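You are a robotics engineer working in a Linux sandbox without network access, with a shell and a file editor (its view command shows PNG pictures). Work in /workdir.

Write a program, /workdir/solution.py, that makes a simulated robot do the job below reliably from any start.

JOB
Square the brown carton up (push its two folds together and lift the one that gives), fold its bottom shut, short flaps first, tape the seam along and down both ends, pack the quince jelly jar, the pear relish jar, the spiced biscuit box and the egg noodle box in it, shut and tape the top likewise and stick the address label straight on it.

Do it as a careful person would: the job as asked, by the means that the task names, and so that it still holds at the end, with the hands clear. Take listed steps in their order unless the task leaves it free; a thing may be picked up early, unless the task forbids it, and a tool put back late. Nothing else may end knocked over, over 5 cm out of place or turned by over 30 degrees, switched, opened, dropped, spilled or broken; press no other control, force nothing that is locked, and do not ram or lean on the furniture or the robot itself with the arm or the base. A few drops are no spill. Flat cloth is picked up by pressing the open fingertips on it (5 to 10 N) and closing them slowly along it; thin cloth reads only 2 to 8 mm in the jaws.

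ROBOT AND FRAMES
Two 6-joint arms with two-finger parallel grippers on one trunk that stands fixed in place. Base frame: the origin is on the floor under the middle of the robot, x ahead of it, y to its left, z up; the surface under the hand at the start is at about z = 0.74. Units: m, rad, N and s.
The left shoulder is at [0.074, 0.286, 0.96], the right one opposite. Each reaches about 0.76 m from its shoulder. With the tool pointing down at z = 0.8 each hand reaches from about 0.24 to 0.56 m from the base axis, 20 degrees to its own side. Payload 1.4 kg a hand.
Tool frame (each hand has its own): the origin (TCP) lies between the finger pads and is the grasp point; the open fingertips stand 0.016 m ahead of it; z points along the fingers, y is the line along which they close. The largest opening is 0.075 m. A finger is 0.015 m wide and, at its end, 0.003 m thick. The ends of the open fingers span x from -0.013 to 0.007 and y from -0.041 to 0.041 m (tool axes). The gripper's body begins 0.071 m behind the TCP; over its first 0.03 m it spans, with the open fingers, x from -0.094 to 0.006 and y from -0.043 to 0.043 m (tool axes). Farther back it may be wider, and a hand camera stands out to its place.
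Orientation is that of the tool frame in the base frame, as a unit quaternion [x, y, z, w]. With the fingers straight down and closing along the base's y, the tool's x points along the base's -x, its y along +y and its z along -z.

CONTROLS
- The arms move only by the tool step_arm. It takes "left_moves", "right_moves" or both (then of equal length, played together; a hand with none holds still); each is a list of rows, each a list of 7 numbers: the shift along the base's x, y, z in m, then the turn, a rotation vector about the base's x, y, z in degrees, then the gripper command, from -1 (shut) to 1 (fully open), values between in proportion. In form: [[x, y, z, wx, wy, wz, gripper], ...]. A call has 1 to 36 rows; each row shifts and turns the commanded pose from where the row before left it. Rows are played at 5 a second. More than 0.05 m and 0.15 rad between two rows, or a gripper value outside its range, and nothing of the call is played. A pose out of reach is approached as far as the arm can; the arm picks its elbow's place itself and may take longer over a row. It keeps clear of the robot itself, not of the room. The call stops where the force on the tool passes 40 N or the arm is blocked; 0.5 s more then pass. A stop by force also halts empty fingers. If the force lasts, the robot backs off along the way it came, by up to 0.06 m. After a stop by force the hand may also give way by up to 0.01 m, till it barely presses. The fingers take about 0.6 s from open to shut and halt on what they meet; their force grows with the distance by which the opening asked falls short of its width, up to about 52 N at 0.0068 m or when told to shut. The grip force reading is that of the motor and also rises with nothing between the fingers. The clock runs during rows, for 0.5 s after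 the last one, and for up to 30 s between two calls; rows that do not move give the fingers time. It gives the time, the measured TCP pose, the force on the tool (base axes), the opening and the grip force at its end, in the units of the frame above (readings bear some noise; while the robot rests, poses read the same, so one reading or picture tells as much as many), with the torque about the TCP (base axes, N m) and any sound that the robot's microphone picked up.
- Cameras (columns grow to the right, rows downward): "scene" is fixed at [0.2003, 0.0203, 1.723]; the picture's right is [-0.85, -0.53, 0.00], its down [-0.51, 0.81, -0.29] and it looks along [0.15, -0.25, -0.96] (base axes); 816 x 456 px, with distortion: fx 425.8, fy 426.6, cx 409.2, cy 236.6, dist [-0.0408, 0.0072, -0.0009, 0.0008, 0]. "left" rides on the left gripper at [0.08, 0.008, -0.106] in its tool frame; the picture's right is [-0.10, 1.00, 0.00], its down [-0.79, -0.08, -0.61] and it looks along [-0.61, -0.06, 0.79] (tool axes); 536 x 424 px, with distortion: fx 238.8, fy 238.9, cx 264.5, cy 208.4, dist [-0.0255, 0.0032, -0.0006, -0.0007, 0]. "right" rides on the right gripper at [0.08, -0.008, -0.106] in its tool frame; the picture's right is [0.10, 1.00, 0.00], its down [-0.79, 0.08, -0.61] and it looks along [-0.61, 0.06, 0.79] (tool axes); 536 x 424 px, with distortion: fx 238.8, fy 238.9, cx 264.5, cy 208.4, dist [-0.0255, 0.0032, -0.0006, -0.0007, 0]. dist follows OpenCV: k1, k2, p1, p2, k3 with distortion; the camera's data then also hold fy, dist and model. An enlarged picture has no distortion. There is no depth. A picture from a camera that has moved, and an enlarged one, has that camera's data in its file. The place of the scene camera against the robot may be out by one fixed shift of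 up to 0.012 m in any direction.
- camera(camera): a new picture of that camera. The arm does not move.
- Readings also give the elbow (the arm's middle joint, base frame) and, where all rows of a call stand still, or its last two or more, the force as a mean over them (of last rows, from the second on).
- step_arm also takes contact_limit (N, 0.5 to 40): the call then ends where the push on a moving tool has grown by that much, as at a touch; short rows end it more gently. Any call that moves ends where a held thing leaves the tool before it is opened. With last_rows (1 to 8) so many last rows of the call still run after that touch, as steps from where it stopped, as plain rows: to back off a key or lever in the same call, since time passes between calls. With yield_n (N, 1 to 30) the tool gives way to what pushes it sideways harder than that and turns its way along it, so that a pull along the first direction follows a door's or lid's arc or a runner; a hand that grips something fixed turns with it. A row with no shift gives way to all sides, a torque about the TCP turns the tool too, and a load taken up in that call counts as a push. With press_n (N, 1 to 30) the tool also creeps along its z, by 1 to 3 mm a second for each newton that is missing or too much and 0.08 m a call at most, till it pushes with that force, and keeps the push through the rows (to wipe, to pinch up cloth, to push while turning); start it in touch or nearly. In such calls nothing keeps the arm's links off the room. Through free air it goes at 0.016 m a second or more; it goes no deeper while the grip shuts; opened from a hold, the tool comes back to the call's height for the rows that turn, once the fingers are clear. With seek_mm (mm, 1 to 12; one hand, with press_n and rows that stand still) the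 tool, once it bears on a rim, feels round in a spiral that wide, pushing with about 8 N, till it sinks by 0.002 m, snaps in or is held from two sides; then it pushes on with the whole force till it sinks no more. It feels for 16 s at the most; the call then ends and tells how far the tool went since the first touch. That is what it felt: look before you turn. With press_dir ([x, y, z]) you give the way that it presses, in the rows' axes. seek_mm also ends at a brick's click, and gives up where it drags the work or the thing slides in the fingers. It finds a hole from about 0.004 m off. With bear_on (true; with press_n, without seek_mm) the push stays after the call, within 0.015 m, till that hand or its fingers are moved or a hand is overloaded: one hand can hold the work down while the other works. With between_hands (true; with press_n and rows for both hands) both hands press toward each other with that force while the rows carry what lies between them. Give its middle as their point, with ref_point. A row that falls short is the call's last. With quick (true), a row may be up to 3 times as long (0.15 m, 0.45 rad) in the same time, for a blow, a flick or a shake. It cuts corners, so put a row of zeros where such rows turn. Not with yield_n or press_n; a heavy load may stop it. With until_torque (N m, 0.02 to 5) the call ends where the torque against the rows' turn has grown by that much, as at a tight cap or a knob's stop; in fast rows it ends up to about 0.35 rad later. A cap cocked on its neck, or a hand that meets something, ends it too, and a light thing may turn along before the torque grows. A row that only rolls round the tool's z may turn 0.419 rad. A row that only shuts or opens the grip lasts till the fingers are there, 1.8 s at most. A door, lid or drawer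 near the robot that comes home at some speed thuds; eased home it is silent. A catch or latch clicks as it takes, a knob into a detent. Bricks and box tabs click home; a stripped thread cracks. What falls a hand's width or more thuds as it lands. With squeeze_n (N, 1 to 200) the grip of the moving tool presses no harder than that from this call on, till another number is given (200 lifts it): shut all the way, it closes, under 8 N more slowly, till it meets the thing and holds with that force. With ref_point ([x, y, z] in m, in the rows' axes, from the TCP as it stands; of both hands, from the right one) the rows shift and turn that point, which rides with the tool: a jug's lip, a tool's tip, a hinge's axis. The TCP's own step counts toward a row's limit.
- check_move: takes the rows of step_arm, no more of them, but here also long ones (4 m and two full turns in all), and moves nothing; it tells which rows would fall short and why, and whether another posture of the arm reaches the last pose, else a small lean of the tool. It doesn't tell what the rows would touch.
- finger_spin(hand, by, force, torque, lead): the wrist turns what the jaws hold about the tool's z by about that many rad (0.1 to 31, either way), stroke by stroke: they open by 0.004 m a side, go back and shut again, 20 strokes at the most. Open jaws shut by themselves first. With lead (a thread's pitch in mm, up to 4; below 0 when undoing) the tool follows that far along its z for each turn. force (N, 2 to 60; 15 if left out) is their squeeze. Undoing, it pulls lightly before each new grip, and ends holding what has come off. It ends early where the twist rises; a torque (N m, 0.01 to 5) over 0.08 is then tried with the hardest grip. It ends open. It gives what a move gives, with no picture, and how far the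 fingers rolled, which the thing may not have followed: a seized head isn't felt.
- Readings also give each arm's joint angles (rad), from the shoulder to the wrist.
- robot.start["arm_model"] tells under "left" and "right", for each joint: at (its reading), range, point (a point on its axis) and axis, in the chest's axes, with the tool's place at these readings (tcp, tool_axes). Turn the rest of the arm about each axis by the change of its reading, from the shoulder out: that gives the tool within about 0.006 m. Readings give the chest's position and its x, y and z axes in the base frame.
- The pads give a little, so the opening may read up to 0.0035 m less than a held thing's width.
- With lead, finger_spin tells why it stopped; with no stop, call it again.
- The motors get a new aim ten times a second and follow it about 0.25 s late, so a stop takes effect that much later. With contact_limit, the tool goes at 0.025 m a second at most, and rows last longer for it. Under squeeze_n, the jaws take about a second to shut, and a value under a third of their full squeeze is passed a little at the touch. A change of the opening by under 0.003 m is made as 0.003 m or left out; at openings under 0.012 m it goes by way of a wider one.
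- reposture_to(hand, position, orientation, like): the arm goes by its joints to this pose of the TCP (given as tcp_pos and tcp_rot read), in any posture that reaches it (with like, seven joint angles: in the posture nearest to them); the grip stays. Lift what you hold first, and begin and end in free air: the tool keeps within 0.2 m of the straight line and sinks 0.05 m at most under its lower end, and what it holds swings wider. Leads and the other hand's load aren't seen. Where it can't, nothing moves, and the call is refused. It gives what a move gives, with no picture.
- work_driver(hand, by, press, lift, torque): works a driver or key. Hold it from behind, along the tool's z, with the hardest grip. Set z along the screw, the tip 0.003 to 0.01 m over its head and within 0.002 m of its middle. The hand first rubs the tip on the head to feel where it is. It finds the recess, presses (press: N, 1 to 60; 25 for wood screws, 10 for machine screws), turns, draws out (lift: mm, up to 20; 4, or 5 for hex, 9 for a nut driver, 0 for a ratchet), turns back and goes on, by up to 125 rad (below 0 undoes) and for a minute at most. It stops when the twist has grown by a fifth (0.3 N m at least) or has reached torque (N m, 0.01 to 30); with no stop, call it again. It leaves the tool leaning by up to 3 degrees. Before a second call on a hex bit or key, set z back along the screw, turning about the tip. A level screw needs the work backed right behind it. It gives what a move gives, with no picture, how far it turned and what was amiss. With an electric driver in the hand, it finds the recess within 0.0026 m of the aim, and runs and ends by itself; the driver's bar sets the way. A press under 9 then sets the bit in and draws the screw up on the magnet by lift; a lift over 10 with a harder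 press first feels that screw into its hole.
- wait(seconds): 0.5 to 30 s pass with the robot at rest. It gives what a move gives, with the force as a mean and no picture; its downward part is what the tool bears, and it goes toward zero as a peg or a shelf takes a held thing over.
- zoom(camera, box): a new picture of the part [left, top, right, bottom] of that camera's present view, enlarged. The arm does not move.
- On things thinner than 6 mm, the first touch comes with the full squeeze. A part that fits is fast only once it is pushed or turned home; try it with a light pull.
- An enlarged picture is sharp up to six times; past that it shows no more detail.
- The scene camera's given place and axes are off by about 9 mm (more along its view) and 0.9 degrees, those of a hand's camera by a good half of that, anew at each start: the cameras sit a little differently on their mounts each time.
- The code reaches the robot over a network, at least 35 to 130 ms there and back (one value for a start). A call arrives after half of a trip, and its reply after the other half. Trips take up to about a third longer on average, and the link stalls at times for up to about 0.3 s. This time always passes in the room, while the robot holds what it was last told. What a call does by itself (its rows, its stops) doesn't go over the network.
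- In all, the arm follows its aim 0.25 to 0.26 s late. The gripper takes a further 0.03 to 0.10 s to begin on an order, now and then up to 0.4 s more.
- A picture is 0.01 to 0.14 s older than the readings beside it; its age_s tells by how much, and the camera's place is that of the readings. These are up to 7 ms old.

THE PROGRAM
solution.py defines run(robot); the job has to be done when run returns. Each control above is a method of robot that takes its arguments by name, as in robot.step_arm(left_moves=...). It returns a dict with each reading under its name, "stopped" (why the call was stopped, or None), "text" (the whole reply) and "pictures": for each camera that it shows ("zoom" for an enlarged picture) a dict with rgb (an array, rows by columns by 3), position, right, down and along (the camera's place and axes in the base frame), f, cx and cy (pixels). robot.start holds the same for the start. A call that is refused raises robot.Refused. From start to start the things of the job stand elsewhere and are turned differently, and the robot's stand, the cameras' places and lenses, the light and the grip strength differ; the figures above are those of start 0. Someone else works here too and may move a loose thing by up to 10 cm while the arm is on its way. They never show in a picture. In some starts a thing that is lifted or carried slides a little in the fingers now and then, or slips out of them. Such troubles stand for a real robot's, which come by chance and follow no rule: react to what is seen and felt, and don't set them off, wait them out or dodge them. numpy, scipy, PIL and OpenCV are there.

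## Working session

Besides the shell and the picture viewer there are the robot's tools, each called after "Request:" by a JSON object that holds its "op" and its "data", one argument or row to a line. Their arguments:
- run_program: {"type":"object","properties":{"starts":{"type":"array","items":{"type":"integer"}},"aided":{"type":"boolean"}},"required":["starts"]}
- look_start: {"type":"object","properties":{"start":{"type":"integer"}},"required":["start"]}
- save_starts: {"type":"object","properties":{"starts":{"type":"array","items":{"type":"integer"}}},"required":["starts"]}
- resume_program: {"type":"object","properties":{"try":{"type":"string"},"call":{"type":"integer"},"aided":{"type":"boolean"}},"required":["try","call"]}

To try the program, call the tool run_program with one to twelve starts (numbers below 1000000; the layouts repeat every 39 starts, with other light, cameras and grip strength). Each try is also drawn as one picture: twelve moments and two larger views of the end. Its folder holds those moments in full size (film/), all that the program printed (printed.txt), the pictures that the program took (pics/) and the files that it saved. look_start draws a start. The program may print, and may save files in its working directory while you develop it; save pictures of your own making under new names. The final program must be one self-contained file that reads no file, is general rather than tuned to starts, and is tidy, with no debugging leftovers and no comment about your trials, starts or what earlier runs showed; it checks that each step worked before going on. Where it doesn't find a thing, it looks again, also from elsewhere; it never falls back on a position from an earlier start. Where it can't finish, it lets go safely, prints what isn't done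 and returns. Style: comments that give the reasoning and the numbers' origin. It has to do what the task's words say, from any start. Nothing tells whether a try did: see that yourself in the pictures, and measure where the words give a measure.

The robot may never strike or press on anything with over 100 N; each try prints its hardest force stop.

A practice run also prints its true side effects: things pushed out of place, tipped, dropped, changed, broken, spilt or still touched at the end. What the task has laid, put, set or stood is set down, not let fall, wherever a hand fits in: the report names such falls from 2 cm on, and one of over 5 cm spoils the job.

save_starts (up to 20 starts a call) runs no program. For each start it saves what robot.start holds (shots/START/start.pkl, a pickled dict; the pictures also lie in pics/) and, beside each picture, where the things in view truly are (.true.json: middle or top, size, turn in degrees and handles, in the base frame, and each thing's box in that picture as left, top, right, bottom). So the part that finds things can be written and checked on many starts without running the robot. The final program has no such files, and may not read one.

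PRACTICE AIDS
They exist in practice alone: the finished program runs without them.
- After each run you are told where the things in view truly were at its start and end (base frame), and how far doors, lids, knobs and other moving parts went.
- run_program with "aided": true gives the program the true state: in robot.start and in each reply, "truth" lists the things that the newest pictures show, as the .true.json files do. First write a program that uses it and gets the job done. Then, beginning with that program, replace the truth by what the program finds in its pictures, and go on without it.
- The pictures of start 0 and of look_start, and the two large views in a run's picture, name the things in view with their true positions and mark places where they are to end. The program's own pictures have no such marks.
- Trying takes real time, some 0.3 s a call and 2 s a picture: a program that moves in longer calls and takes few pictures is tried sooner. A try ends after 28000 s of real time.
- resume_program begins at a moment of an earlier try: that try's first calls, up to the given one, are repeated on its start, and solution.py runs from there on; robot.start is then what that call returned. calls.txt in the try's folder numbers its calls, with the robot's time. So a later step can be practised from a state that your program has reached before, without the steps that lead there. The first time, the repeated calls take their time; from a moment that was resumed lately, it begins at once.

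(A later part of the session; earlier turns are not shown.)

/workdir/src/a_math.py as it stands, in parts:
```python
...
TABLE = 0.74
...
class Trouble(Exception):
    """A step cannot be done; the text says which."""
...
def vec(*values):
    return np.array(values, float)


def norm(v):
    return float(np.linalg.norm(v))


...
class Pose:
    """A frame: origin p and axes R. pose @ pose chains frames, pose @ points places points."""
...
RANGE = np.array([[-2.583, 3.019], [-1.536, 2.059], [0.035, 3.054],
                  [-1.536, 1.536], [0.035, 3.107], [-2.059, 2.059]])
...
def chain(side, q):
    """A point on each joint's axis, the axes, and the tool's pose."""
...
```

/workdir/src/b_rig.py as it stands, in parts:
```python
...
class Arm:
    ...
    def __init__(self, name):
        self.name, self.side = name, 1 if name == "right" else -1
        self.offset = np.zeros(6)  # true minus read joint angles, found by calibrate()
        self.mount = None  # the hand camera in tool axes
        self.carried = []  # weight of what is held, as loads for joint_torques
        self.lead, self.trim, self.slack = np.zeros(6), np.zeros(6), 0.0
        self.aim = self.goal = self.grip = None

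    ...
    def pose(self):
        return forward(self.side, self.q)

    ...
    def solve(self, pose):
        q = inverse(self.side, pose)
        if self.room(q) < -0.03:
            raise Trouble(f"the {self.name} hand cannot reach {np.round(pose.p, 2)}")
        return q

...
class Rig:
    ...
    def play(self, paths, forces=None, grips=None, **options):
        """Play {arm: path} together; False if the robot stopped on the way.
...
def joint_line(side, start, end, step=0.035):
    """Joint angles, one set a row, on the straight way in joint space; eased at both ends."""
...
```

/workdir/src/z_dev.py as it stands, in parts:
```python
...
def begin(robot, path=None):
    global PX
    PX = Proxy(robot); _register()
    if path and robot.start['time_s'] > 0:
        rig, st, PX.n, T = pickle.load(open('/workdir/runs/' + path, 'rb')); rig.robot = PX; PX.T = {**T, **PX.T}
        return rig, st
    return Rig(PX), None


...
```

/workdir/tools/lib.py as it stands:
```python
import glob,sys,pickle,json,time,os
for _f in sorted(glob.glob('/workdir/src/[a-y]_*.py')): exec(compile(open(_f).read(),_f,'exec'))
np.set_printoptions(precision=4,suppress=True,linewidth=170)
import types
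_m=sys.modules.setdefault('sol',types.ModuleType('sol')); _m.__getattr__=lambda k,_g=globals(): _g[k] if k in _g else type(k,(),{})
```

View /workdir/start0/pics/000_scene.png

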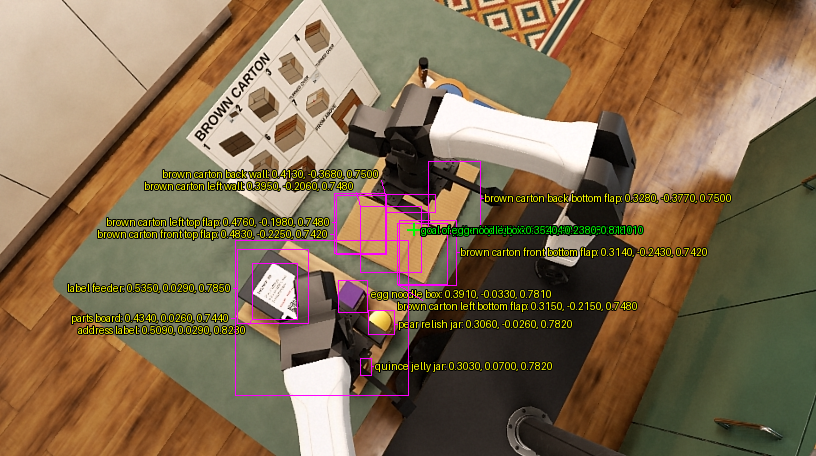

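```bash
cd /workdir; ls runs view pics | head -80; ls runs/020_start28 runs/019_start28; cat exp/e8.py; cat shots/28/pics/000_scene.true.json | head -c 5000
```

```text
pics:

runs:
003_start3
004_start3
005_start7
006_start7
007_start7
008_start7
009_start7
010_start7
011_start7
012_start2
013_start3
014_start28
015_start28
016_start28
017_start28
018_start28
019_start28
020_start28

view:
a.jpg
b.jpg
full.pkl
runs/019_start28:
calls.txt
ck_laid.pkl
film
film.png
k110_a.jpg
k112_b.jpg
k115_c.jpg
k117_th80.jpg
k119_th95.jpg
k121_th105.jpg
k123_th114.jpg
k126_up.jpg
pics
printed.txt
solution.py

runs/020_start28:
calls.txt
ck_laid.pkl
film
film.png
k110_a.jpg
k112_b.jpg
k115_c.jpg
k117_th80.jpg
k119_th95.jpg
k121_th109.jpg
k124_up.jpg
pics
printed.txt
solution.py
def run(robot):
    rig,st=begin(robot,'016_start28/ck_cal.pkl'); L,R=rig.arms
    G=gunpose()
    sil=[]
    cam=(rig.scene_error@rig.scene).p
    p=vec(0.42,0.0,1.05); view=unit(p-cam); z=rot(Z,60)@X; z=unit(z-view*(view@z))
    for g in (0.075,0):
      for roll in (-90,0,90):
        T=Pose(p,axes(z,x=view)@rot(Z,roll)); jgo(rig,R,T,grip=g); rig.settle(R); show(R)
        sil.append((zoom_at(rig,p-0.11*z,0.16,tag='sil'),R.pose,g))
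    jgo(rig,R,Pose((0.35,-0.45,0.95),DOWN),grip=0.05)
    _register(); pickle.dump(sil,open('sil.pkl','wb'))
    gr=ggrasp(0,-1,-0.065,-0.002); T=G@gr
    rig.move(R,T+0.1*Z); rig.move(R,T+0.05*Z); rig.settle(R); rig.move(R,T,step=0.015); rig.settle(R); show(R); keep(rig.look(R),'gun')
    shut(rig,R,0.02,6); shut(rig,R,0,2); show(R,'shut'); print(tg('blue tape gun'))
    R.carried=[(gr.inv()@vec(0.0,0,0),-GUNW*Z)]
    rig.move(R,T+0.04*Z,step=0.01); show(R,'lift'); print(tg('blue tape gun'),R.strain())
    c=G@vec(0.03,0.01,0); G2=G.turned(rot(Z,35-heading(G.R[:,0])),c)-0.04*X+0.015*Y; T=G2@gr
    rig.move(R,T+0.04*Z); show(R); print(R.strain()); rig.move(R,T,step=0.008); R.carried=[]; shut(rig,R,0,2); show(R,'down'); shut(rig,R,0.05,6); rig.move(R,T+0.07*Z); keep(rig.look(R),'gun'); print(tg('blue tape gun'),G2.p)
    G2=G2 if DRY else gunpose(); gr=ggrasp(0,1,-0.065,-0.002); T=G2@gr
    jgo(rig,R,T+0.07*Z); rig.settle(R); rig.move(R,T,step=0.015); rig.settle(R); keep(rig.look(R),'gun')
    shut(rig,R,0.02,6); shut(rig,R,0,2); show(R,'shut'); print(tg('blue tape gun'))
    R.carried=[(gr.inv()@vec(0.0,0,0),-GUNW*Z)]
    rig.move(R,T+0.07*Z,step=0.015); show(R,'lift'); print(tg('blue tape gun'),R.strain())
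    W=Pose((0.47,-0.3,0.85),gwork(Y,90))@Pose(-ROLLER)
    jgo(rig,R,W@gr); rig.settle(R); show(R,'up'); print(tg('blue tape gun'),W.p,R.strain())
    ck('gun',rig,gr)
    for th in (45,0,-0.1):
        W=Pose((0.47,-0.3,0.9),gwork(Y,th))@Pose(-ROLLER)
        jgo(rig,R,W@gr); rig.settle(R); show(R,'th'); print(tg('blue tape gun'),W.p,R.strain())
    zoom_at(rig,W@ROLLER,0.08,tag='head')
{"time_s": 0.0, "things": [{"name": "quince jelly jar", "centre": [0.365, 0.137, 0.782], "size": [0.051, 0.051, 0.068], "yaw": -95.0, "tilt": 0, "foot_top_z": [0.748, 0.816], "box": [338, 269, 370, 303]}, {"name": "brown carton inside", "top": [0.434, -0.153, 0.811], "size": [0.178, 0.123], "yaw": -115.0}, {"name": "pear relish jar", "centre": [0.358, 0.042, 0.782], "size": [0.051, 0.051, 0.068], "yaw": -95.0, "tilt": 0, "foot_top_z": [0.748, 0.816], "box": [394, 273, 423, 307]}, {"name": "spiced biscuit box", "centre": [0.45, 0.135, 0.776], "size": [0.075, 0.048, 0.056], "yaw": -95.0, "tilt": 0, "foot_top_z": [0.748, 0.804], "box": [333, 222, 378, 257]}, {"name": "egg noodle box", "centre": [0.442, 0.025, 0.781], "size": [0.06, 0.044, 0.066], "yaw": -95.0, "tilt": 0, "foot_top_z": [0.748, 0.814], "box": [399, 225, 435, 260]}, {"name": "address label", "centre": [0.566, 0.073, 0.823], "size": [0.076, 0.114, 0.0], "yaw": -95.0, "tilt": 0, "foot_top_z": [0.822, 0.824], "box": [366, 139, 413, 202]}, {"name": "brown carton back bottom flap", "centre": [0.342, -0.259, 0.75], "handles": [[0.305, -0.276, 0.75]], "moves": "turns", "axis": [-0.42, -0.91, 0.0], "pivot": [0.373, -0.273, 0.75], "now": 0.0, "shut_open": [90.0, 0.0], "box": [520, 262, 626, 337]}, {"name": "brown carton back wall", "centre": [0.419, -0.294, 0.75], "moves": "turns", "axis": [-0.91, 0.42, 0.0], "pivot": [0.379, -0.381, 0.748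], "now": 178.0, "shut_open": [90.0, 0.0], "box": [531, 213, 647, 299]}, {"name": "brown carton front bottom flap", "centre": [0.398, -0.136, 0.742], "handles": [[0.387, -0.097, 0.742]], "moves": "turns", "axis": [0.42, 0.91, 0.0], "pivot": [0.429, -0.15, 0.742], "now": 0.0, "shut_open": [90.0, 0.0], "box": [452, 261, 545, 308]}, {"name": "brown carton left bottom flap", "centre": [0.413, -0.113, 0.748], "handles": [[0.38, -0.121, 0.749]], "moves": "turns", "axis": [-0.42, -0.91, 0.03], "pivot": [0.444, -0.127, 0.748], "now": 0.0, "shut_open": [90.0, 0.0], "box": [453, 232, 531, 292]}, {"name": "brown carton left wall", "centre": [0.486, -0.146, 0.748], "moves": "turns", "axis": [-0.91, 0.42, 0.0], "pivot": [0.458, -0.208, 0.749], "now": 2.0, "shut_open": [90.0, 0.0], "box": [465, 188, 551, 260]}, {"name": "brown carton back top flap", "centre": [0.496, -0.33, 0.75], "handles": [[0.52, -0.34, 0.75]], "moves": "turns", "axis": [0.42, 0.91, 0.0], "pivot": [0.465, -0.315, 0.75], "now": 0.0, "shut_open": [90.0, 0.0], "box": [554, 182, 578, 224]}, {"name": "brown carton front top flap", "centre": [0.552, -0.207, 0.742], "handles": [[0.576, -0.218, 0.742]], "moves": "turns", "axis": [-0.42, -0.91, 0.0], "pivot": [0.521, -0.193, 0.742], "now": 0.0, "shut_open": [90.0, 0.0], "box": [499, 156, 565, 213]}, {"name": "brown carton left top flap", "centre": [0.56, -0.18, 0.748], "handles": [[0.584, -0.191, 0.748]], "moves": "turns", "axis": [0.42, 0.91, -0.03], "pivot": [0.529, -0.166, 0.748], "now": 0.0, "shut_open": [90.0, 0.0], "box": [485, 158, 562, 213]}, {"name": "blue tape gun", "centre": [0.475, -0.551, 0.777], "size": [0.307, 0.125, 0.058], "yaw": -11.0, "tilt": 0, "foot_top_z": [0.748, 0.806], "handles": [[0.38, -0.551, 0.777]], "box": [698, 144, 774, 295]}, {"name": "parts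 board", "centre": [0.491, 0.079, 0.744], "size": [0.21, 0.33, 0.008], "yaw": -95.0, "tilt": 0, "foot_top_z": [0.74, 0.748], "box": [323, 137, 448, 315]}]}
```

```bash
cd /workdir; cat tools/mont.py; python3 tools/mont.py view/a.jpg 2 0.8 runs/020_start28/k110_a.jpg runs/020_start28/k115_c.jpg runs/020_start28/k121_th109.jpg runs/020_start28/k124_up.jpg; ls runs/017_start28 runs/018_start28 runs/016_start28 runs/014_start28 runs/013_start3; cat runs/020_start28/printed.txt
```

```text
import sys,cv2,numpy as np
def mont(files,cols,out,scale=1.0,labels=None):
    ims=[cv2.imread(f) if isinstance(f,str) else f for f in files]
    h=max(i.shape[0] for i in ims); w=max(i.shape[1] for i in ims)
    rows=(len(ims)+cols-1)//cols
    M=np.zeros((rows*h,cols*w,3),np.uint8)
    for k,i in enumerate(ims):
        i=i.copy()
        lab=labels[k] if labels else (files[k][-28:] if isinstance(files[k],str) else str(k))
        cv2.putText(i,lab,(4,14),0,0.45,(0,0,0),3);cv2.putText(i,lab,(4,14),0,0.45,(0,255,255),1)
        r,c=divmod(k,cols); M[r*h:r*h+i.shape[0],c*w:c*w+i.shape[1]]=i
    if scale!=1: M=cv2.resize(M,None,fx=scale,fy=scale,interpolation=cv2.INTER_AREA if scale<1 else cv2.INTER_CUBIC)
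    cv2.imwrite(out,M)
if __name__=='__main__':
    mont(sys.argv[4:],int(sys.argv[2]),sys.argv[1],float(sys.argv[3]))
runs/013_start3:
calls.txt
film
film.png
pics
printed.txt
solution.py

runs/014_start28:
calls.txt
film
film.png
log.json
pics
printed.txt
solution.py

runs/016_start28:
calls.txt
ck_cal.pkl
film
film.png
pics
printed.txt
solution.py

runs/017_start28:
calls.txt
ck_gun.pkl
film
film.png
k041_sil.jpg
k046_sil.jpg
k051_sil.jpg
k056_sil.jpg
k061_sil.jpg
k066_sil.jpg
k077_gun.jpg
k086_gun.jpg
k095_gun.jpg
k115_head.jpg
pics
printed.txt
sil.pkl
solution.py

runs/018_start28:
calls.txt
film
film.png
k104_own.jpg
k105_z.jpg
k108_l.jpg
k109_l.jpg
pics
printed.txt
solution.py
[103] th=45 want=[ 0.515 -0.29   0.832] roller=[ 0.5071 -0.2935  0.8188] F=[-0.7  0.6  1.7]
[107] th=45 want=[ 0.515 -0.29   0.772] roller=[ 0.5179 -0.2884  0.7823] F=[ 0.6 -0.4 -0.6]
[108] th=45 want=[ 0.515 -0.29   0.752] roller=[ 0.5064 -0.2944  0.7524] F=[ 1.1 -0.9 -1.4]
[109] th=45 want=[ 0.515 -0.29   0.752] roller=[ 0.5088 -0.2906  0.7518] F=[ 1.1 -0.2 -8.3]
[111] th=45 want=[ 0.515 -0.26   0.752] roller=[ 0.5096 -0.2662  0.7523] F=[-0.2  0.6 -8.1]
[113] th=45 want=[ 0.515 -0.21   0.752] roller=[ 0.5094 -0.2132  0.7509] F=[-0.7  0.7 -6.9]
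[114] th=45 want=[ 0.515 -0.17   0.752] roller=[ 0.5104 -0.1722  0.7496] F=[-0.6  0.5 -6.7]
== ck laid call 115 t=181.9
[116] th=80 want=[ 0.515 -0.17   0.752] roller=[ 0.5098 -0.1652  0.7507] F=[  2.   -0.6 -10. ]
[118] th=95 want=[ 0.515 -0.17   0.752] roller=[ 0.5076 -0.1675  0.751 ] F=[  4.6   0.8 -12.5]
[120] th=109 want=[ 0.515 -0.17   0.752] roller=[ 0.5086 -0.1694  0.7515] F=[  2.8   1.3 -11.2]
[122] th=109 want=[ 0.515 -0.15   0.752] roller=[ 0.5125 -0.1536  0.7508] F=[-0.2 -0.1 -8. ]
[123] th=105 want=[ 0.515 -0.13   0.812] roller=[ 0.5183 -0.1267  0.8274] F=[ 4.7  1.9 -4.5]
```

View /workdir/view/a.jpg

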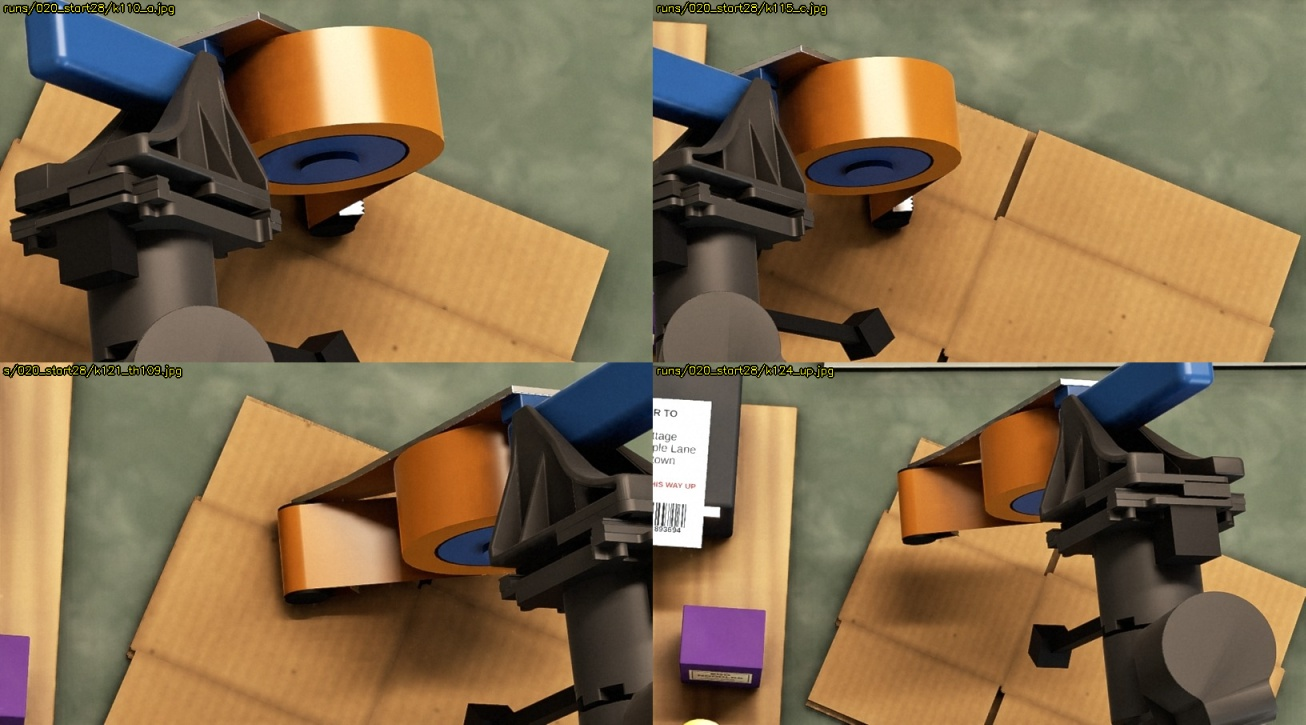

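```bash
cd /workdir; python3 tools/mont.py view/a.jpg 2 1.0 runs/018_start28/k104_own.jpg runs/018_start28/k105_z.jpg runs/018_start28/k108_l.jpg runs/018_start28/k109_l.jpg; ls runs/013_start3/pics runs/012_start2/pics | head -70
```

```text
runs/012_start2/pics:
000_left.json
000_left.png
000_right.json
000_right.png
000_scene.json
000_scene.png

runs/013_start3/pics:
000_left.json
000_left.png
000_right.json
000_right.png
000_scene.json
000_scene.png
002_scene.json
002_scene.png
```

View /workdir/view/a.jpg

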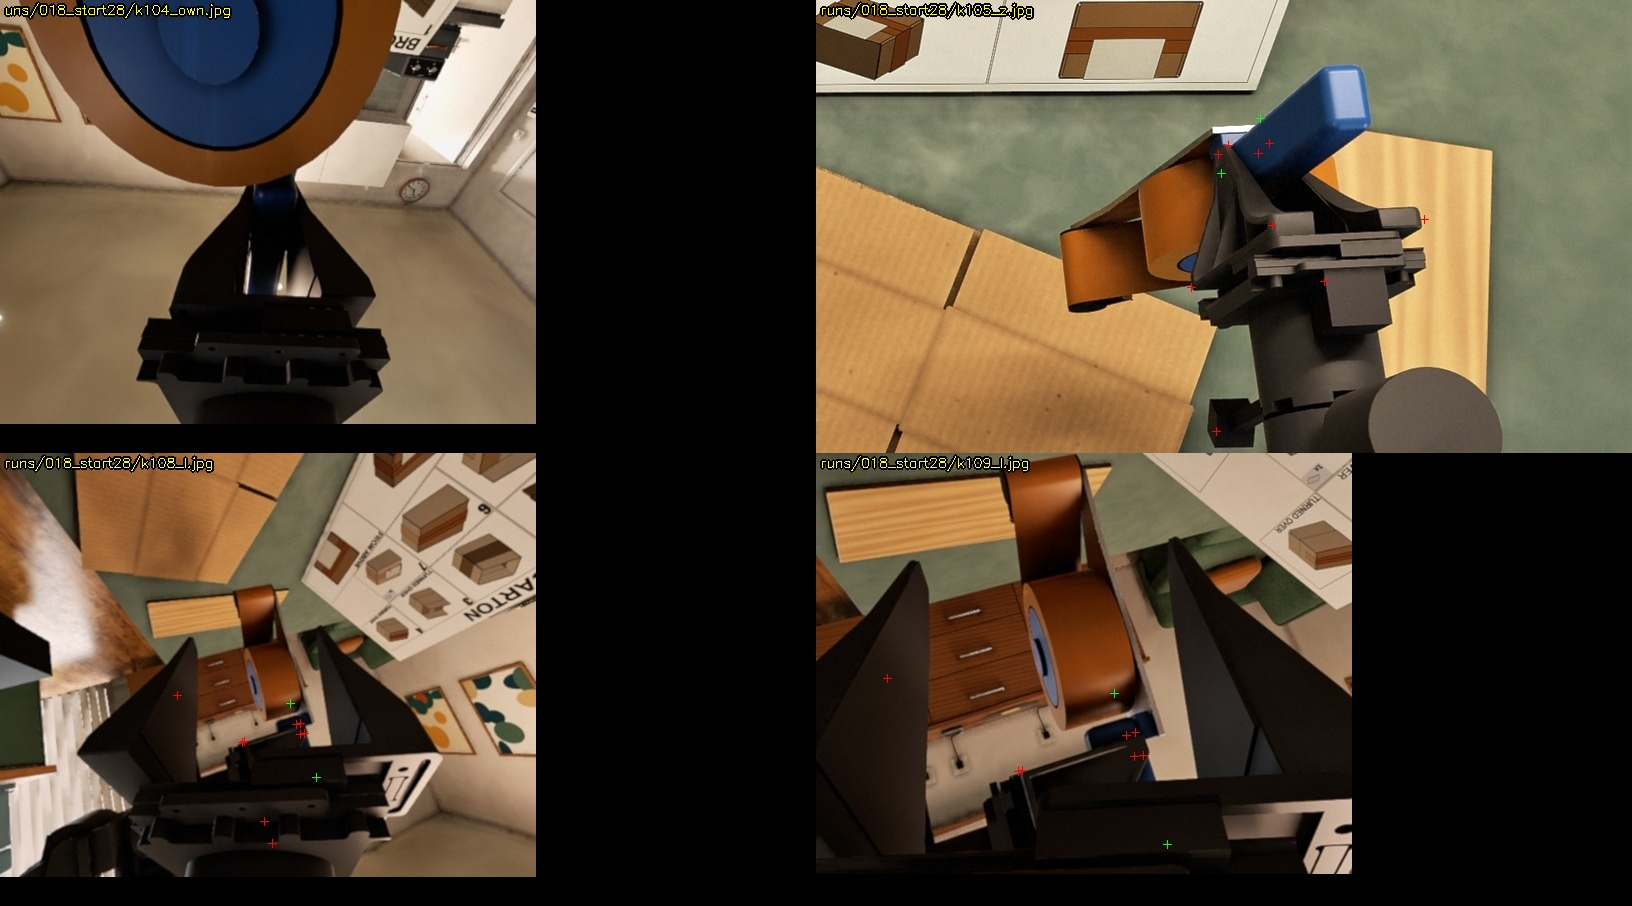

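```bash
cd /workdir; for d in runs/00[3-9]* runs/01[0-6]*; do echo $d $(ls $d/pics | grep png | tr '\n' ' ' | cut -c1-300) $(ls $d | grep -E 'jpg|png' | tr '\n' ' '| cut -c1-300); done
```

```text
runs/003_start3 000_left.png 000_right.png 000_scene.png 002_scene.png 003_zoom.png 004_zoom.png 005_zoom.png 006_zoom.png 007_zoom.png 008_zoom.png 009_zoom.png 010_zoom.png 011_zoom.png 012_zoom.png film.png
runs/004_start3 000_left.png 000_right.png 000_scene.png 007_right.png 009_right.png 011_right.png 014_right.png 018_right.png 020_right.png 022_right.png 028_left.png 030_left.png 031_right.png 034_left.png 036_left.png 037_zoom.png 038_zoom.png 039_zoom.png film.png
runs/005_start7 000_left.png 000_right.png 000_scene.png 002_scene.png 004_left.png 005_right.png 011_left.png 012_right.png 013_scene.png 030_left.png 031_right.png 032_zoom.png film.png
runs/006_start7 000_left.png 000_right.png 000_scene.png 021_left.png 022_right.png 023_zoom.png film.png
runs/007_start7 000_left.png 000_right.png 000_scene.png 016_left.png 017_right.png 018_zoom.png film.png
runs/008_start7 000_left.png 000_right.png 000_scene.png 006_zoom.png 007_zoom.png 021_left.png 022_right.png 023_zoom.png film.png
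runs/009_start7 000_left.png 000_right.png 000_scene.png 012_zoom.png 013_zoom.png 028_zoom.png 029_zoom.png 032_zoom.png film.png
runs/010_start7 033_scene.png 041_zoom.png 047_zoom.png 051_zoom.png 058_zoom.png film.png
runs/011_start7 060_scene.png 067_left.png 071_zoom.png 075_zoom.png 082_zoom.png 089_zoom.png film.png
runs/012_start2 000_left.png 000_right.png 000_scene.png film.png
runs/013_start3 000_left.png 000_right.png 000_scene.png 002_scene.png film.png
runs/014_start28 000_left.png 000_right.png 000_scene.png 002_scene.png 008_right.png 012_right.png 016_right.png 025_right.png 031_right.png 035_zoom.png 039_left.png 040_scene.png film.png
runs/015_start28 000_left.png 000_right.png 000_scene.png 002_scene.png 006_left.png 009_left.png 014_left.png 017_left.png 021_left.png 024_left.png 028_left.png 032_left.png 035_left.png 039_left.png 043_left.png 047_left.png 051_left.png 055_left.png 058_left.png 062_left.png 066_left.png 069_left.png 073_left.pn film.png
runs/016_start28 000_left.png 000_right.png 000_scene.png 002_scene.png 004_left.png 007_left.png 009_left.png 012_left.png 014_left.png 017_left.png 019_left.png 022_left.png 026_right.png 028_right.png 031_right.png 033_right.png 036_right.png 038_right.png 041_right.png 043_right.png film.png
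```

```bash
cd /workdir; python3 tools/mont.py view/a.jpg 3 0.85 runs/004_start3/pics/0{07,09,11,14,18,20}_right.png
```

```text
(no output)
```

View /workdir/view/a.jpg

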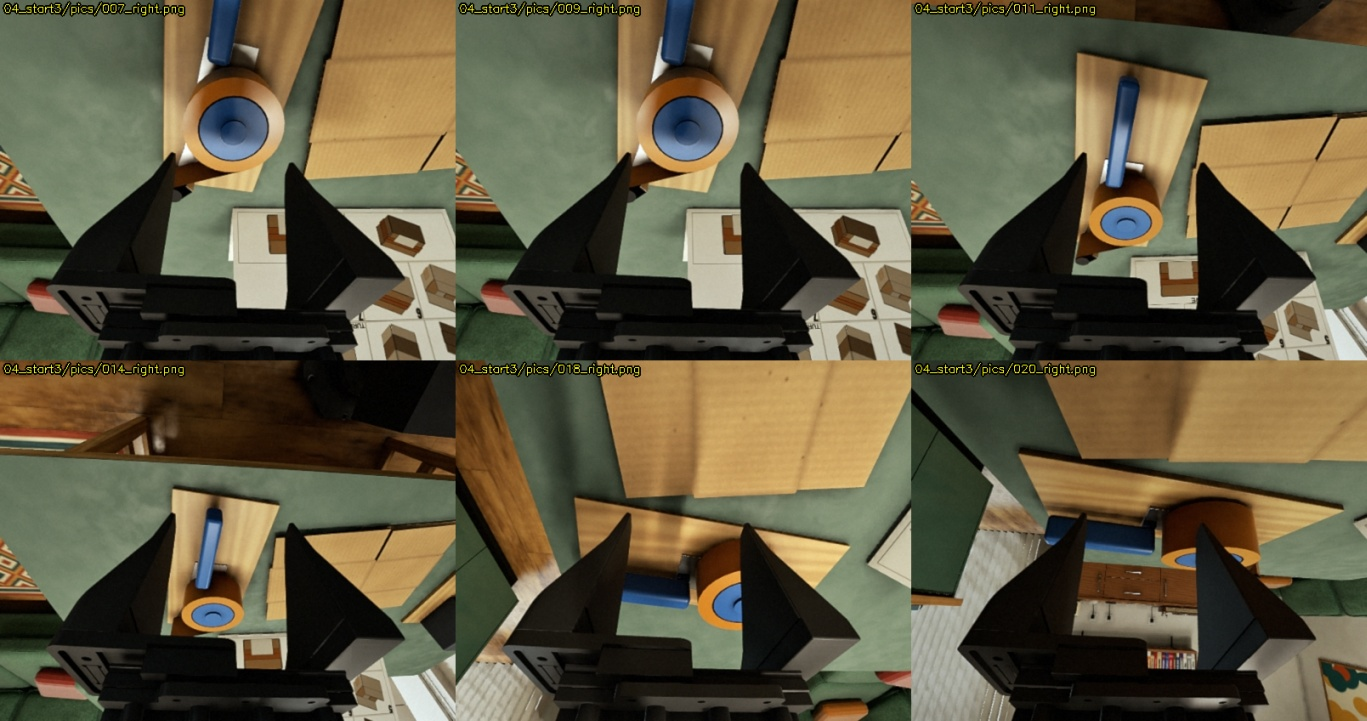

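```bash
cd /workdir; python3 tools/mont.py view/a.jpg 3 0.6 runs/003_start3/pics/0{03,04,05,06,07,08,09,10,11}_zoom.png; python3 tools/mont.py view/b.jpg 2 1.0 runs/017_start28/k115_head.jpg runs/017_start28/k077_gun.jpg
```

```text
(no output)
```

View /workdir/view/a.jpg

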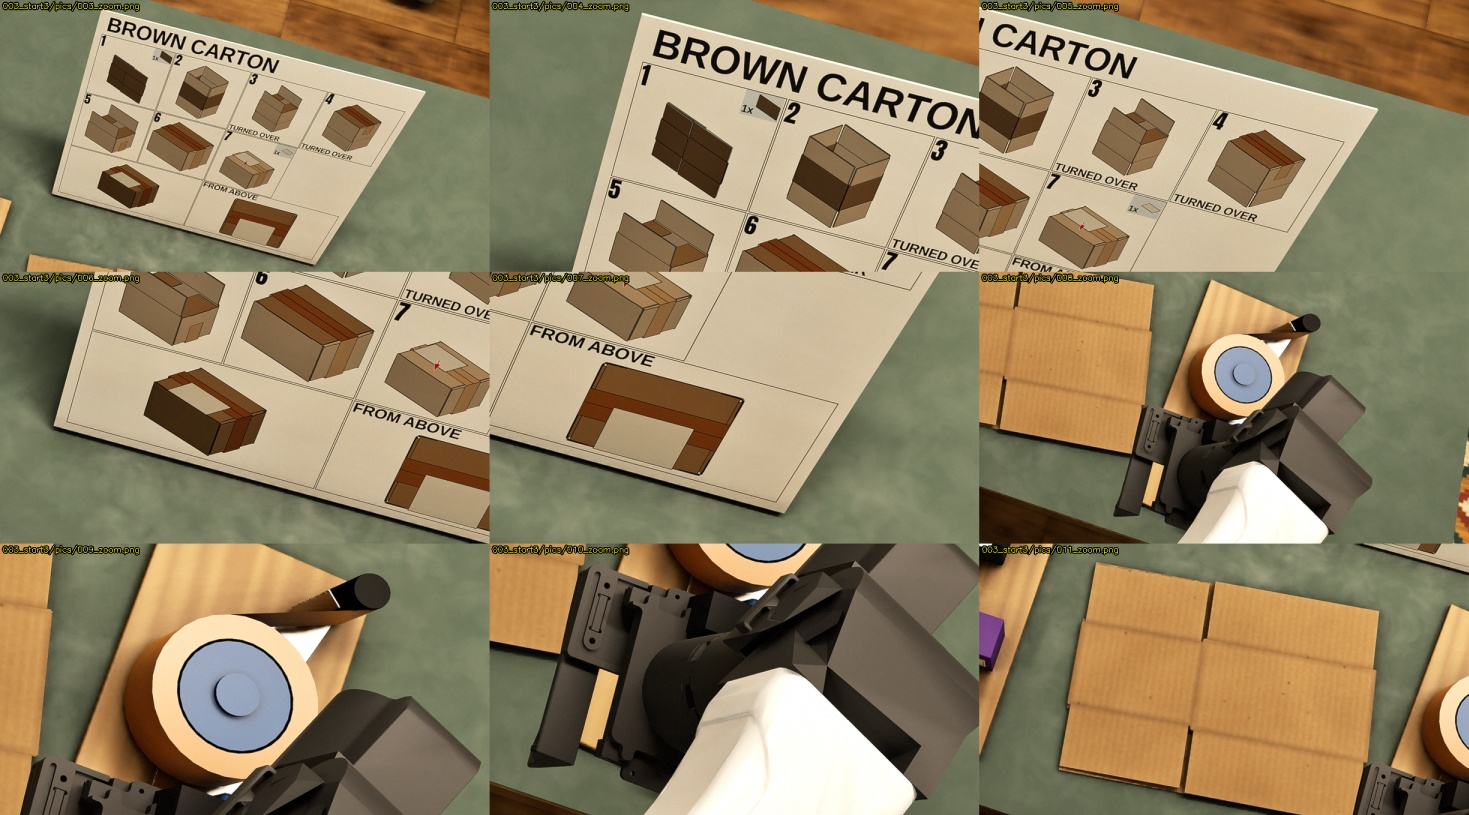

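View /workdir/view/b.jpg

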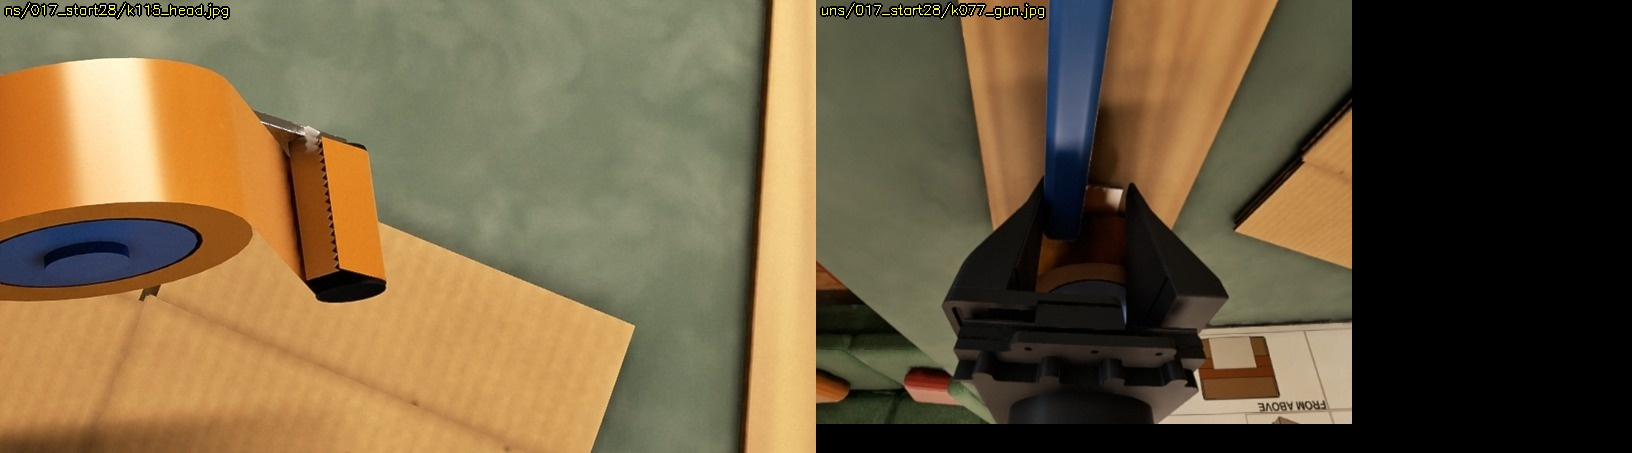

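```bash
cd /workdir; cat > src/d_space.py <<'EOF'


# ---------------------------------------------------------------- keeping clear
# The arms are covered with balls (rows of x, y, z, radius) and the room with boxes.

class Box:
    def __init__(self, pose, size):
        self.pose, self.half = pose, np.asarray(size, float) / 2

    def gaps(self, balls):
        beyond = np.abs((balls[:, :3] - self.pose.p) @ self.pose.R) - self.half
        return np.linalg.norm(np.maximum(beyond, 0), axis=1) + np.minimum(beyond.max(1), 0) - balls[:, 3]

    def corners(self):
        return self.pose @ (self.half * [[x, y, z] for x in (-1, 1) for y in (-1, 1) for z in (-1, 1)])


TABLE_TOP = Box(Pose((0.7, 0, TABLE - 0.05)), (1.05, 3, 0.1))
CHEST = Box(Pose((0, 0, 0.85)), (0.27, 0.8, 0.14))


def string_of(start, end, radius, count):
    return np.column_stack([np.linspace(start, end, count), np.full(count, radius)])


def placed(pose, balls):
    return np.column_stack([pose @ balls[:, :3], balls[:, 3]])


# A finger is a flat triangle, straight along x = 0.006: its z, how far it spans toward -x, and
# half its thickness. The inner face is at y = 0.
FINGER = np.vstack([string_of((0.006 - half, half, z), (half - span, half, z), half, 2 + int(span / 0.018))
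                    for z, span, half in ((0.0145, 0.008, 0.0015), (0.007, 0.014, 0.002), (0, 0.02, 0.0025),
                                          (-0.01, 0.029, 0.004), (-0.02, 0.038, 0.005), (-0.03, 0.049, 0.007),
                                          (-0.042, 0.062, 0.009), (-0.063, 0.096, 0.0125))])
PALM = np.vstack([string_of((-0.082, y, -0.085), (-0.008, y, -0.085), 0.016, 5) for y in (-0.03, 0, 0.03)]
                 + [string_of((-0.044, 0, -0.11), (-0.044, 0, -0.14), 0.032, 2), [[-0.083, 0, -0.103, 0.017]],
                    string_of((0, 0, -0.125), (0.06, 0, -0.125), 0.011, 4), [[0.085, 0, -0.12, 0.021]]])


def hand_balls(width):
    finger = FINGER + (0, width / 2, 0, 0)
    return np.vstack([finger, finger * (1, -1, 1, 1), PALM])


def arm_balls(arm, q, width=None):
    """Balls round the hand, what it holds, the wrist and the forearm; and round the upper arm."""
    points, spins, tool = chain(arm.side, q)
    hand = placed(tool, np.vstack([hand_balls(arm.grip if width is None else width), arm.held]))
    wrist = string_of(points[4] - 0.03 * spins[4], points[4] + 0.03 * spins[4], 0.036, 3)
    return (np.vstack([hand, wrist, string_of(points[3], points[2], 0.05, 6)]),
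            string_of(points[1], points[2], 0.05, 6))


def ball_gap(these, those):
    return (np.linalg.norm(these[:, None, :3] - those[:, :3], axis=2) - these[:, 3:] - those[:, 3]).min()


def clearance(arm, q, boxes, others=None, width=None):
    """The least gap between the arm and the boxes, its own upper arm and the balls others."""
    balls, upper = arm_balls(arm, q, width)
    gaps = [box.gaps(balls).min() for box in boxes] + [ball_gap(balls[:-6], upper) + 0.02]
    if others is not None:
        near = others[np.linalg.norm(others[:, :3] - balls[0, :3], axis=1) < 0.6]
        gaps += [ball_gap(balls, near) - 0.01] if len(near) else []
    return min(gaps)


def find_way(arm, start, end, boxes, others):
    """Joint-space corners of a free way from start to end (RRT-Connect, then shortened).

    It keeps 0.03 m off everything, less only as it nears an end that is itself closer."""
    reach = vec(0.45, 0.4, 0.35, 0.22, 0.18, 0.1 + 0.15 * bool(len(arm.held)))  # m of travel per rad
    ends = [(q, clearance(arm, q, boxes, others) - 0.003) for q in (start, end)]

    def free(q):
        wanted = min([0.03] + [gap + 0.15 * norm((q - at) * reach) for at, gap in ends])
        return clearance(arm, q, boxes, others) >= wanted

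    def open_between(a, b):
        count = 1 + int(norm((b - a) * reach) / 0.015)
        return all(free(a + (b - a) * k / count) for k in sorted(range(1, count + 1), key=lambda k: -(k & -k)))

    if open_between(start, end):
        return [start, end]
    chance = np.random.default_rng(0)
    trees = [[[start]], [[end]]]
    for attempt in range(1500):
        mine, theirs = trees[attempt % 2], trees[1 - attempt % 2]
        aim = start + (end - start) * chance.random() + chance.normal(size=6) * chance.uniform(0.03, 0.2) / reach
        aim = np.clip(aim, RANGE[:, 0] + arm.offset + (0, 0, 0.4, 0, 0, 0), RANGE[:, 1] + arm.offset)
        branch = min(mine, key=lambda b: norm((b[-1] - aim) * reach))
        new = branch[-1] + (aim - branch[-1]) * min(1, 0.12 / norm((aim - branch[-1]) * reach))
        if not open_between(branch[-1], new):
            continue
        mine.append(branch + [new])
        meeting = min(theirs, key=lambda b: norm((b[-1] - new) * reach))
        if open_between(new, meeting[-1]):
            way = (mine[-1] + meeting[::-1])[::-1 if attempt % 2 else 1]
            short = [0]
            while short[-1] < len(way) - 1:
                short.append(next((k for k in range(len(way) - 1, short[-1] + 1, -1)
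                                   if open_between(way[short[-1]], way[k])), short[-1] + 1))
            return [way[k] for k in short]
    raise Trouble(f"the {arm.name} arm finds no free way")


def travel(rig, arm, goal, boxes, grip=None, step=0.035):
    """Take a hand through free air to a pose or to joint angles; grip is set on the way."""
    end = arm.solve(goal) if isinstance(goal, Pose) else goal
    other = rig.left if arm is rig.right else rig.right
    grip0, arm.grip = arm.grip, max(arm.grip, grip or 0)
    way = find_way(arm, arm.goal, end, [TABLE_TOP, CHEST, *boxes], np.vstack(arm_balls(other, other.goal)))
    arm.grip = grip0
    path = [q for a, b in zip(way, way[1:]) for q in joint_line(arm.side, a, b, step) + [b]]
    if not rig.play({arm: path}, grips=None if grip is None else {arm: grip}):
        raise Trouble(f"the {arm.name} arm was stopped on its way")
EOF
python3 - <<'EOF'
import re
s=open('/workdir/src/b_rig.py').read()
s=s.replace("""        self.carried = []  # weight of what is held, as loads for joint_torques
""","""        self.carried = []  # weight of what is held, as loads for joint_torques
        self.held = np.zeros((0, 4))  # its shape, as balls in tool axes
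""")
open('/workdir/src/b_rig.py','w').write(s)
s=open('/workdir/src/z_dev.py').read()
s=s.replace("""PX.T = {**T, **PX.T}
""","""PX.T = {**T, **PX.T}
        for a in rig.arms: a.__dict__.setdefault('held', np.zeros((0, 4)))
""")
open('/workdir/src/z_dev.py','w').write(s)
EOF
python3 - <<'EOF'
exec(open('/workdir/tools/lib.py').read())
rig,st,n,T=pickle.load(open('/workdir/runs/016_start28/ck_cal.pkl','rb'))
for k,v in T.items(): print(k,{a:b for a,b in v.items() if a not in('name','box')})
import glob
rows=[]
for n in range(39):
    T={}
    for f in glob.glob(f'/workdir/shots/{n}/pics/*.true.json'):
        for x in json.load(open(f))['things']: T[x['name']]=x
    b=T.get('parts board'); c=T.get('brown carton'); l=T.get('leaflet')
    print(n,b and (b['centre'][:2],b['yaw']),c and (c['centre'][:2],c['yaw']),l and (l['centre'],l['yaw']))
EOF
```

```text
quince jelly jar {'centre': [0.365, 0.137, 0.782], 'size': [0.051, 0.051, 0.068], 'yaw': -95.0, 'tilt': 0, 'foot_top_z': [0.748, 0.816]}
inside {'top': [0.434, -0.153, 0.811], 'size': [0.178, 0.123], 'yaw': -115.0}
pear relish jar {'centre': [0.358, 0.042, 0.782], 'size': [0.051, 0.051, 0.068], 'yaw': -95.0, 'tilt': 0, 'foot_top_z': [0.748, 0.816]}
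spiced biscuit box {'centre': [0.45, 0.135, 0.776], 'size': [0.075, 0.048, 0.056], 'yaw': -95.0, 'tilt': 0, 'foot_top_z': [0.748, 0.804]}
egg noodle box {'centre': [0.442, 0.025, 0.781], 'size': [0.06, 0.044, 0.066], 'yaw': -95.0, 'tilt': 0, 'foot_top_z': [0.748, 0.814]}
address label {'centre': [0.566, 0.073, 0.823], 'size': [0.076, 0.114, 0.0], 'yaw': -95.0, 'tilt': 0, 'foot_top_z': [0.822, 0.824]}
back bottom flap {'centre': [0.342, -0.259, 0.75], 'handles': [[0.305, -0.276, 0.75]], 'moves': 'turns', 'axis': [-0.42, -0.91, 0.0], 'pivot': [0.373, -0.273, 0.75], 'now': 0.0, 'shut_open': [90.0, 0.0]}
back wall {'centre': [0.419, -0.294, 0.75], 'moves': 'turns', 'axis': [-0.91, 0.42, 0.0], 'pivot': [0.379, -0.381, 0.748], 'now': 178.0, 'shut_open': [90.0, 0.0]}
front bottom flap {'centre': [0.398, -0.136, 0.742], 'handles': [[0.387, -0.097, 0.742]], 'moves': 'turns', 'axis': [0.42, 0.91, 0.0], 'pivot': [0.429, -0.15, 0.742], 'now': 0.0, 'shut_open': [90.0, 0.0]}
left bottom flap {'centre': [0.413, -0.113, 0.748], 'handles': [[0.38, -0.121, 0.749]], 'moves': 'turns', 'axis': [-0.42, -0.91, 0.03], 'pivot': [0.444, -0.127, 0.748], 'now': 0.0, 'shut_open': [90.0, 0.0]}
left wall {'centre': [0.486, -0.146, 0.748], 'moves': 'turns', 'axis': [-0.91, 0.42, 0.0], 'pivot': [0.458, -0.208, 0.749], 'now': 2.0, 'shut_open': [90.0, 0.0]}
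back top flap {'centre': [0.496, -0.33, 0.75], 'handles': [[0.52, -0.34, 0.75]], 'moves': 'turns', 'axis': [0.42, 0.91, 0.0], 'pivot': [0.465, -0.315, 0.75], 'now': 0.0, 'shut_open': [90.0, 0.0]}
front top flap {'centre': [0.552, -0.207, 0.742], 'handles': [[0.576, -0.218, 0.742]], 'moves': 'turns', 'axis': [-0.42, -0.91, 0.0], 'pivot': [0.521, -0.193, 0.742], 'now': 0.0, 'shut_open': [90.0, 0.0]}
left top flap {'centre': [0.56, -0.18, 0.748], 'handles': [[0.584, -0.191, 0.748]], 'moves': 'turns', 'axis': [0.42, 0.91, -0.03], 'pivot': [0.529, -0.166, 0.748], 'now': 0.0, 'shut_open': [90.0, 0.0]}
blue tape gun {'centre': [0.475, -0.551, 0.777], 'size': [0.307, 0.125, 0.058], 'yaw': -11.0, 'tilt': 0, 'foot_top_z': [0.748, 0.806], 'handles': [[0.38, -0.551, 0.777]]}
parts board {'centre': [0.476, -0.552, 0.744], 'size': [0.15, 0.33, 0.008], 'yaw': -101.0, 'tilt': 0, 'foot_top_z': [0.74, 0.748]}
right bottom flap {'centre': [0.334, -0.286, 0.744], 'handles': [[0.319, -0.255, 0.743]], 'moves': 'turns', 'axis': [0.42, 0.91, -0.03], 'pivot': [0.365, -0.3, 0.744], 'now': -0.0, 'shut_open': [90.0, 0.0]}
label feeder {'centre': [0.592, 0.071, 0.785], 'size': [0.12, 0.118, 0.075], 'yaw': -95.0, 'tilt': 0, 'foot_top_z': [0.748, 0.823]}
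brown carton {'centre': [0.475, -0.171, 0.742], 'size': [0.19, 0.101, 0.004], 'yaw': -115.0, 'tilt': 0, 'foot_top_z': [0.74, 0.743]}
right wall {'centre': [0.407, -0.319, 0.744], 'moves': 'turns', 'axis': [-0.91, 0.42, 0.0], 'pivot': [0.436, -0.258, 0.743], 'now': 2.0, 'shut_open': [90.0, 0.0]}
right top flap {'centre': [0.481, -0.353, 0.744], 'handles': [[0.505, -0.364, 0.744]], 'moves': 'turns', 'axis': [-0.42, -0.91, 0.03], 'pivot': [0.45, -0.339, 0.744], 'now': -0.0, 'shut_open': [90.0, 0.0]}
leaflet {'centre': [0.777, -0.272, 0.873], 'size': [0.42, 0.193, 0.265], 'yaw': -90.0, 'tilt': 0, 'foot_top_z': [0.74, 1.005]}
0 ([0.434, 0.026], -88.0) ([0.398, -0.234], -84.0) None
1 ([0.482, 0.188], -95.0) ([0.456, -0.078], -85.0) None
2 ([0.534, 0.001], -100.0) ([0.503, -0.266], -90.0) None
3 ([0.436, 0.053], -90.0) None None
4 ([0.428, 0.194], -91.0) ([0.445, -0.074], -108.0) None
5 None ([0.483, -0.117], -84.0) None
6 ([0.528, 0.099], 99.0) None None
7 ([0.443, 0.137], -88.0) ([0.419, -0.125], -85.0) None
8 ([0.502, 0.042], -89.0) ([0.522, -0.212], -67.0) None
9 ([0.486, 0.085], -86.0) ([0.477, -0.168], -112.0) None
10 ([0.498, 0.172], -89.0) ([0.47, -0.051], -87.0) None
11 None ([0.353, -0.291], -66.0) None
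12 ([0.441, 0.167], -93.0) None None
13 ([0.484, 0.133], -86.0) ([0.51, -0.109], -105.0) None
14 ([0.535, 0.118], -94.0) ([0.505, -0.121], -90.0) None
15 ([0.496, -0.027], -92.0) None None
16 ([0.526, -0.031], -90.0) ([0.532, -0.255], -81.0) None
17 ([0.528, 0.118], -93.0) None None
18 ([0.384, 0.118], -92.0) ([0.372, -0.118], -95.0) None
19 ([0.501, 0.132], -90.0) ([0.453, -0.126], -84.0) None
20 ([0.44, 0.136], -83.0) ([0.457, -0.115], -87.0) None
21 ([0.433, 0.138], -86.0) ([0.4, -0.099], -85.0) None
22 ([0.483, 0.026], -91.0) None None
23 ([0.394, -0.024], -89.0) ([0.353, -0.28], -76.0) None
24 ([0.486, -0.029], -93.0) ([0.462, -0.26], -85.0) None
25 None ([0.445, -0.1], -92.0) None
26 ([0.44, 0.027], -91.0) ([0.437, -0.209], -101.0) None
27 ([0.494, 0.045], -86.0) None None
28 ([0.491, 0.079], -95.0) None None
29 ([0.478, 0.08], -90.0) None None
30 ([0.499, 0.041], -91.0) None None
31 ([0.485, 0.203], -96.0) ([0.457, -0.05], -122.0) None
32 ([0.431, 0.13], -93.0) ([0.414, -0.119], -83.0) None
33 ([0.445, 0.037], -87.0) None None
34 ([0.492, 0.195], -88.0) ([0.461, -0.088], -97.0) None
35 ([0.428, 0.177], -89.0) ([0.443, -0.056], -77.0) None
36 None ([0.408, -0.169], -89.0) None
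37 ([0.44, 0.197], -91.0) ([0.397, -0.082], -98.0) None
38 ([0.437, 0.018], -98.0) ([0.381, -0.238], -63.0) None
```

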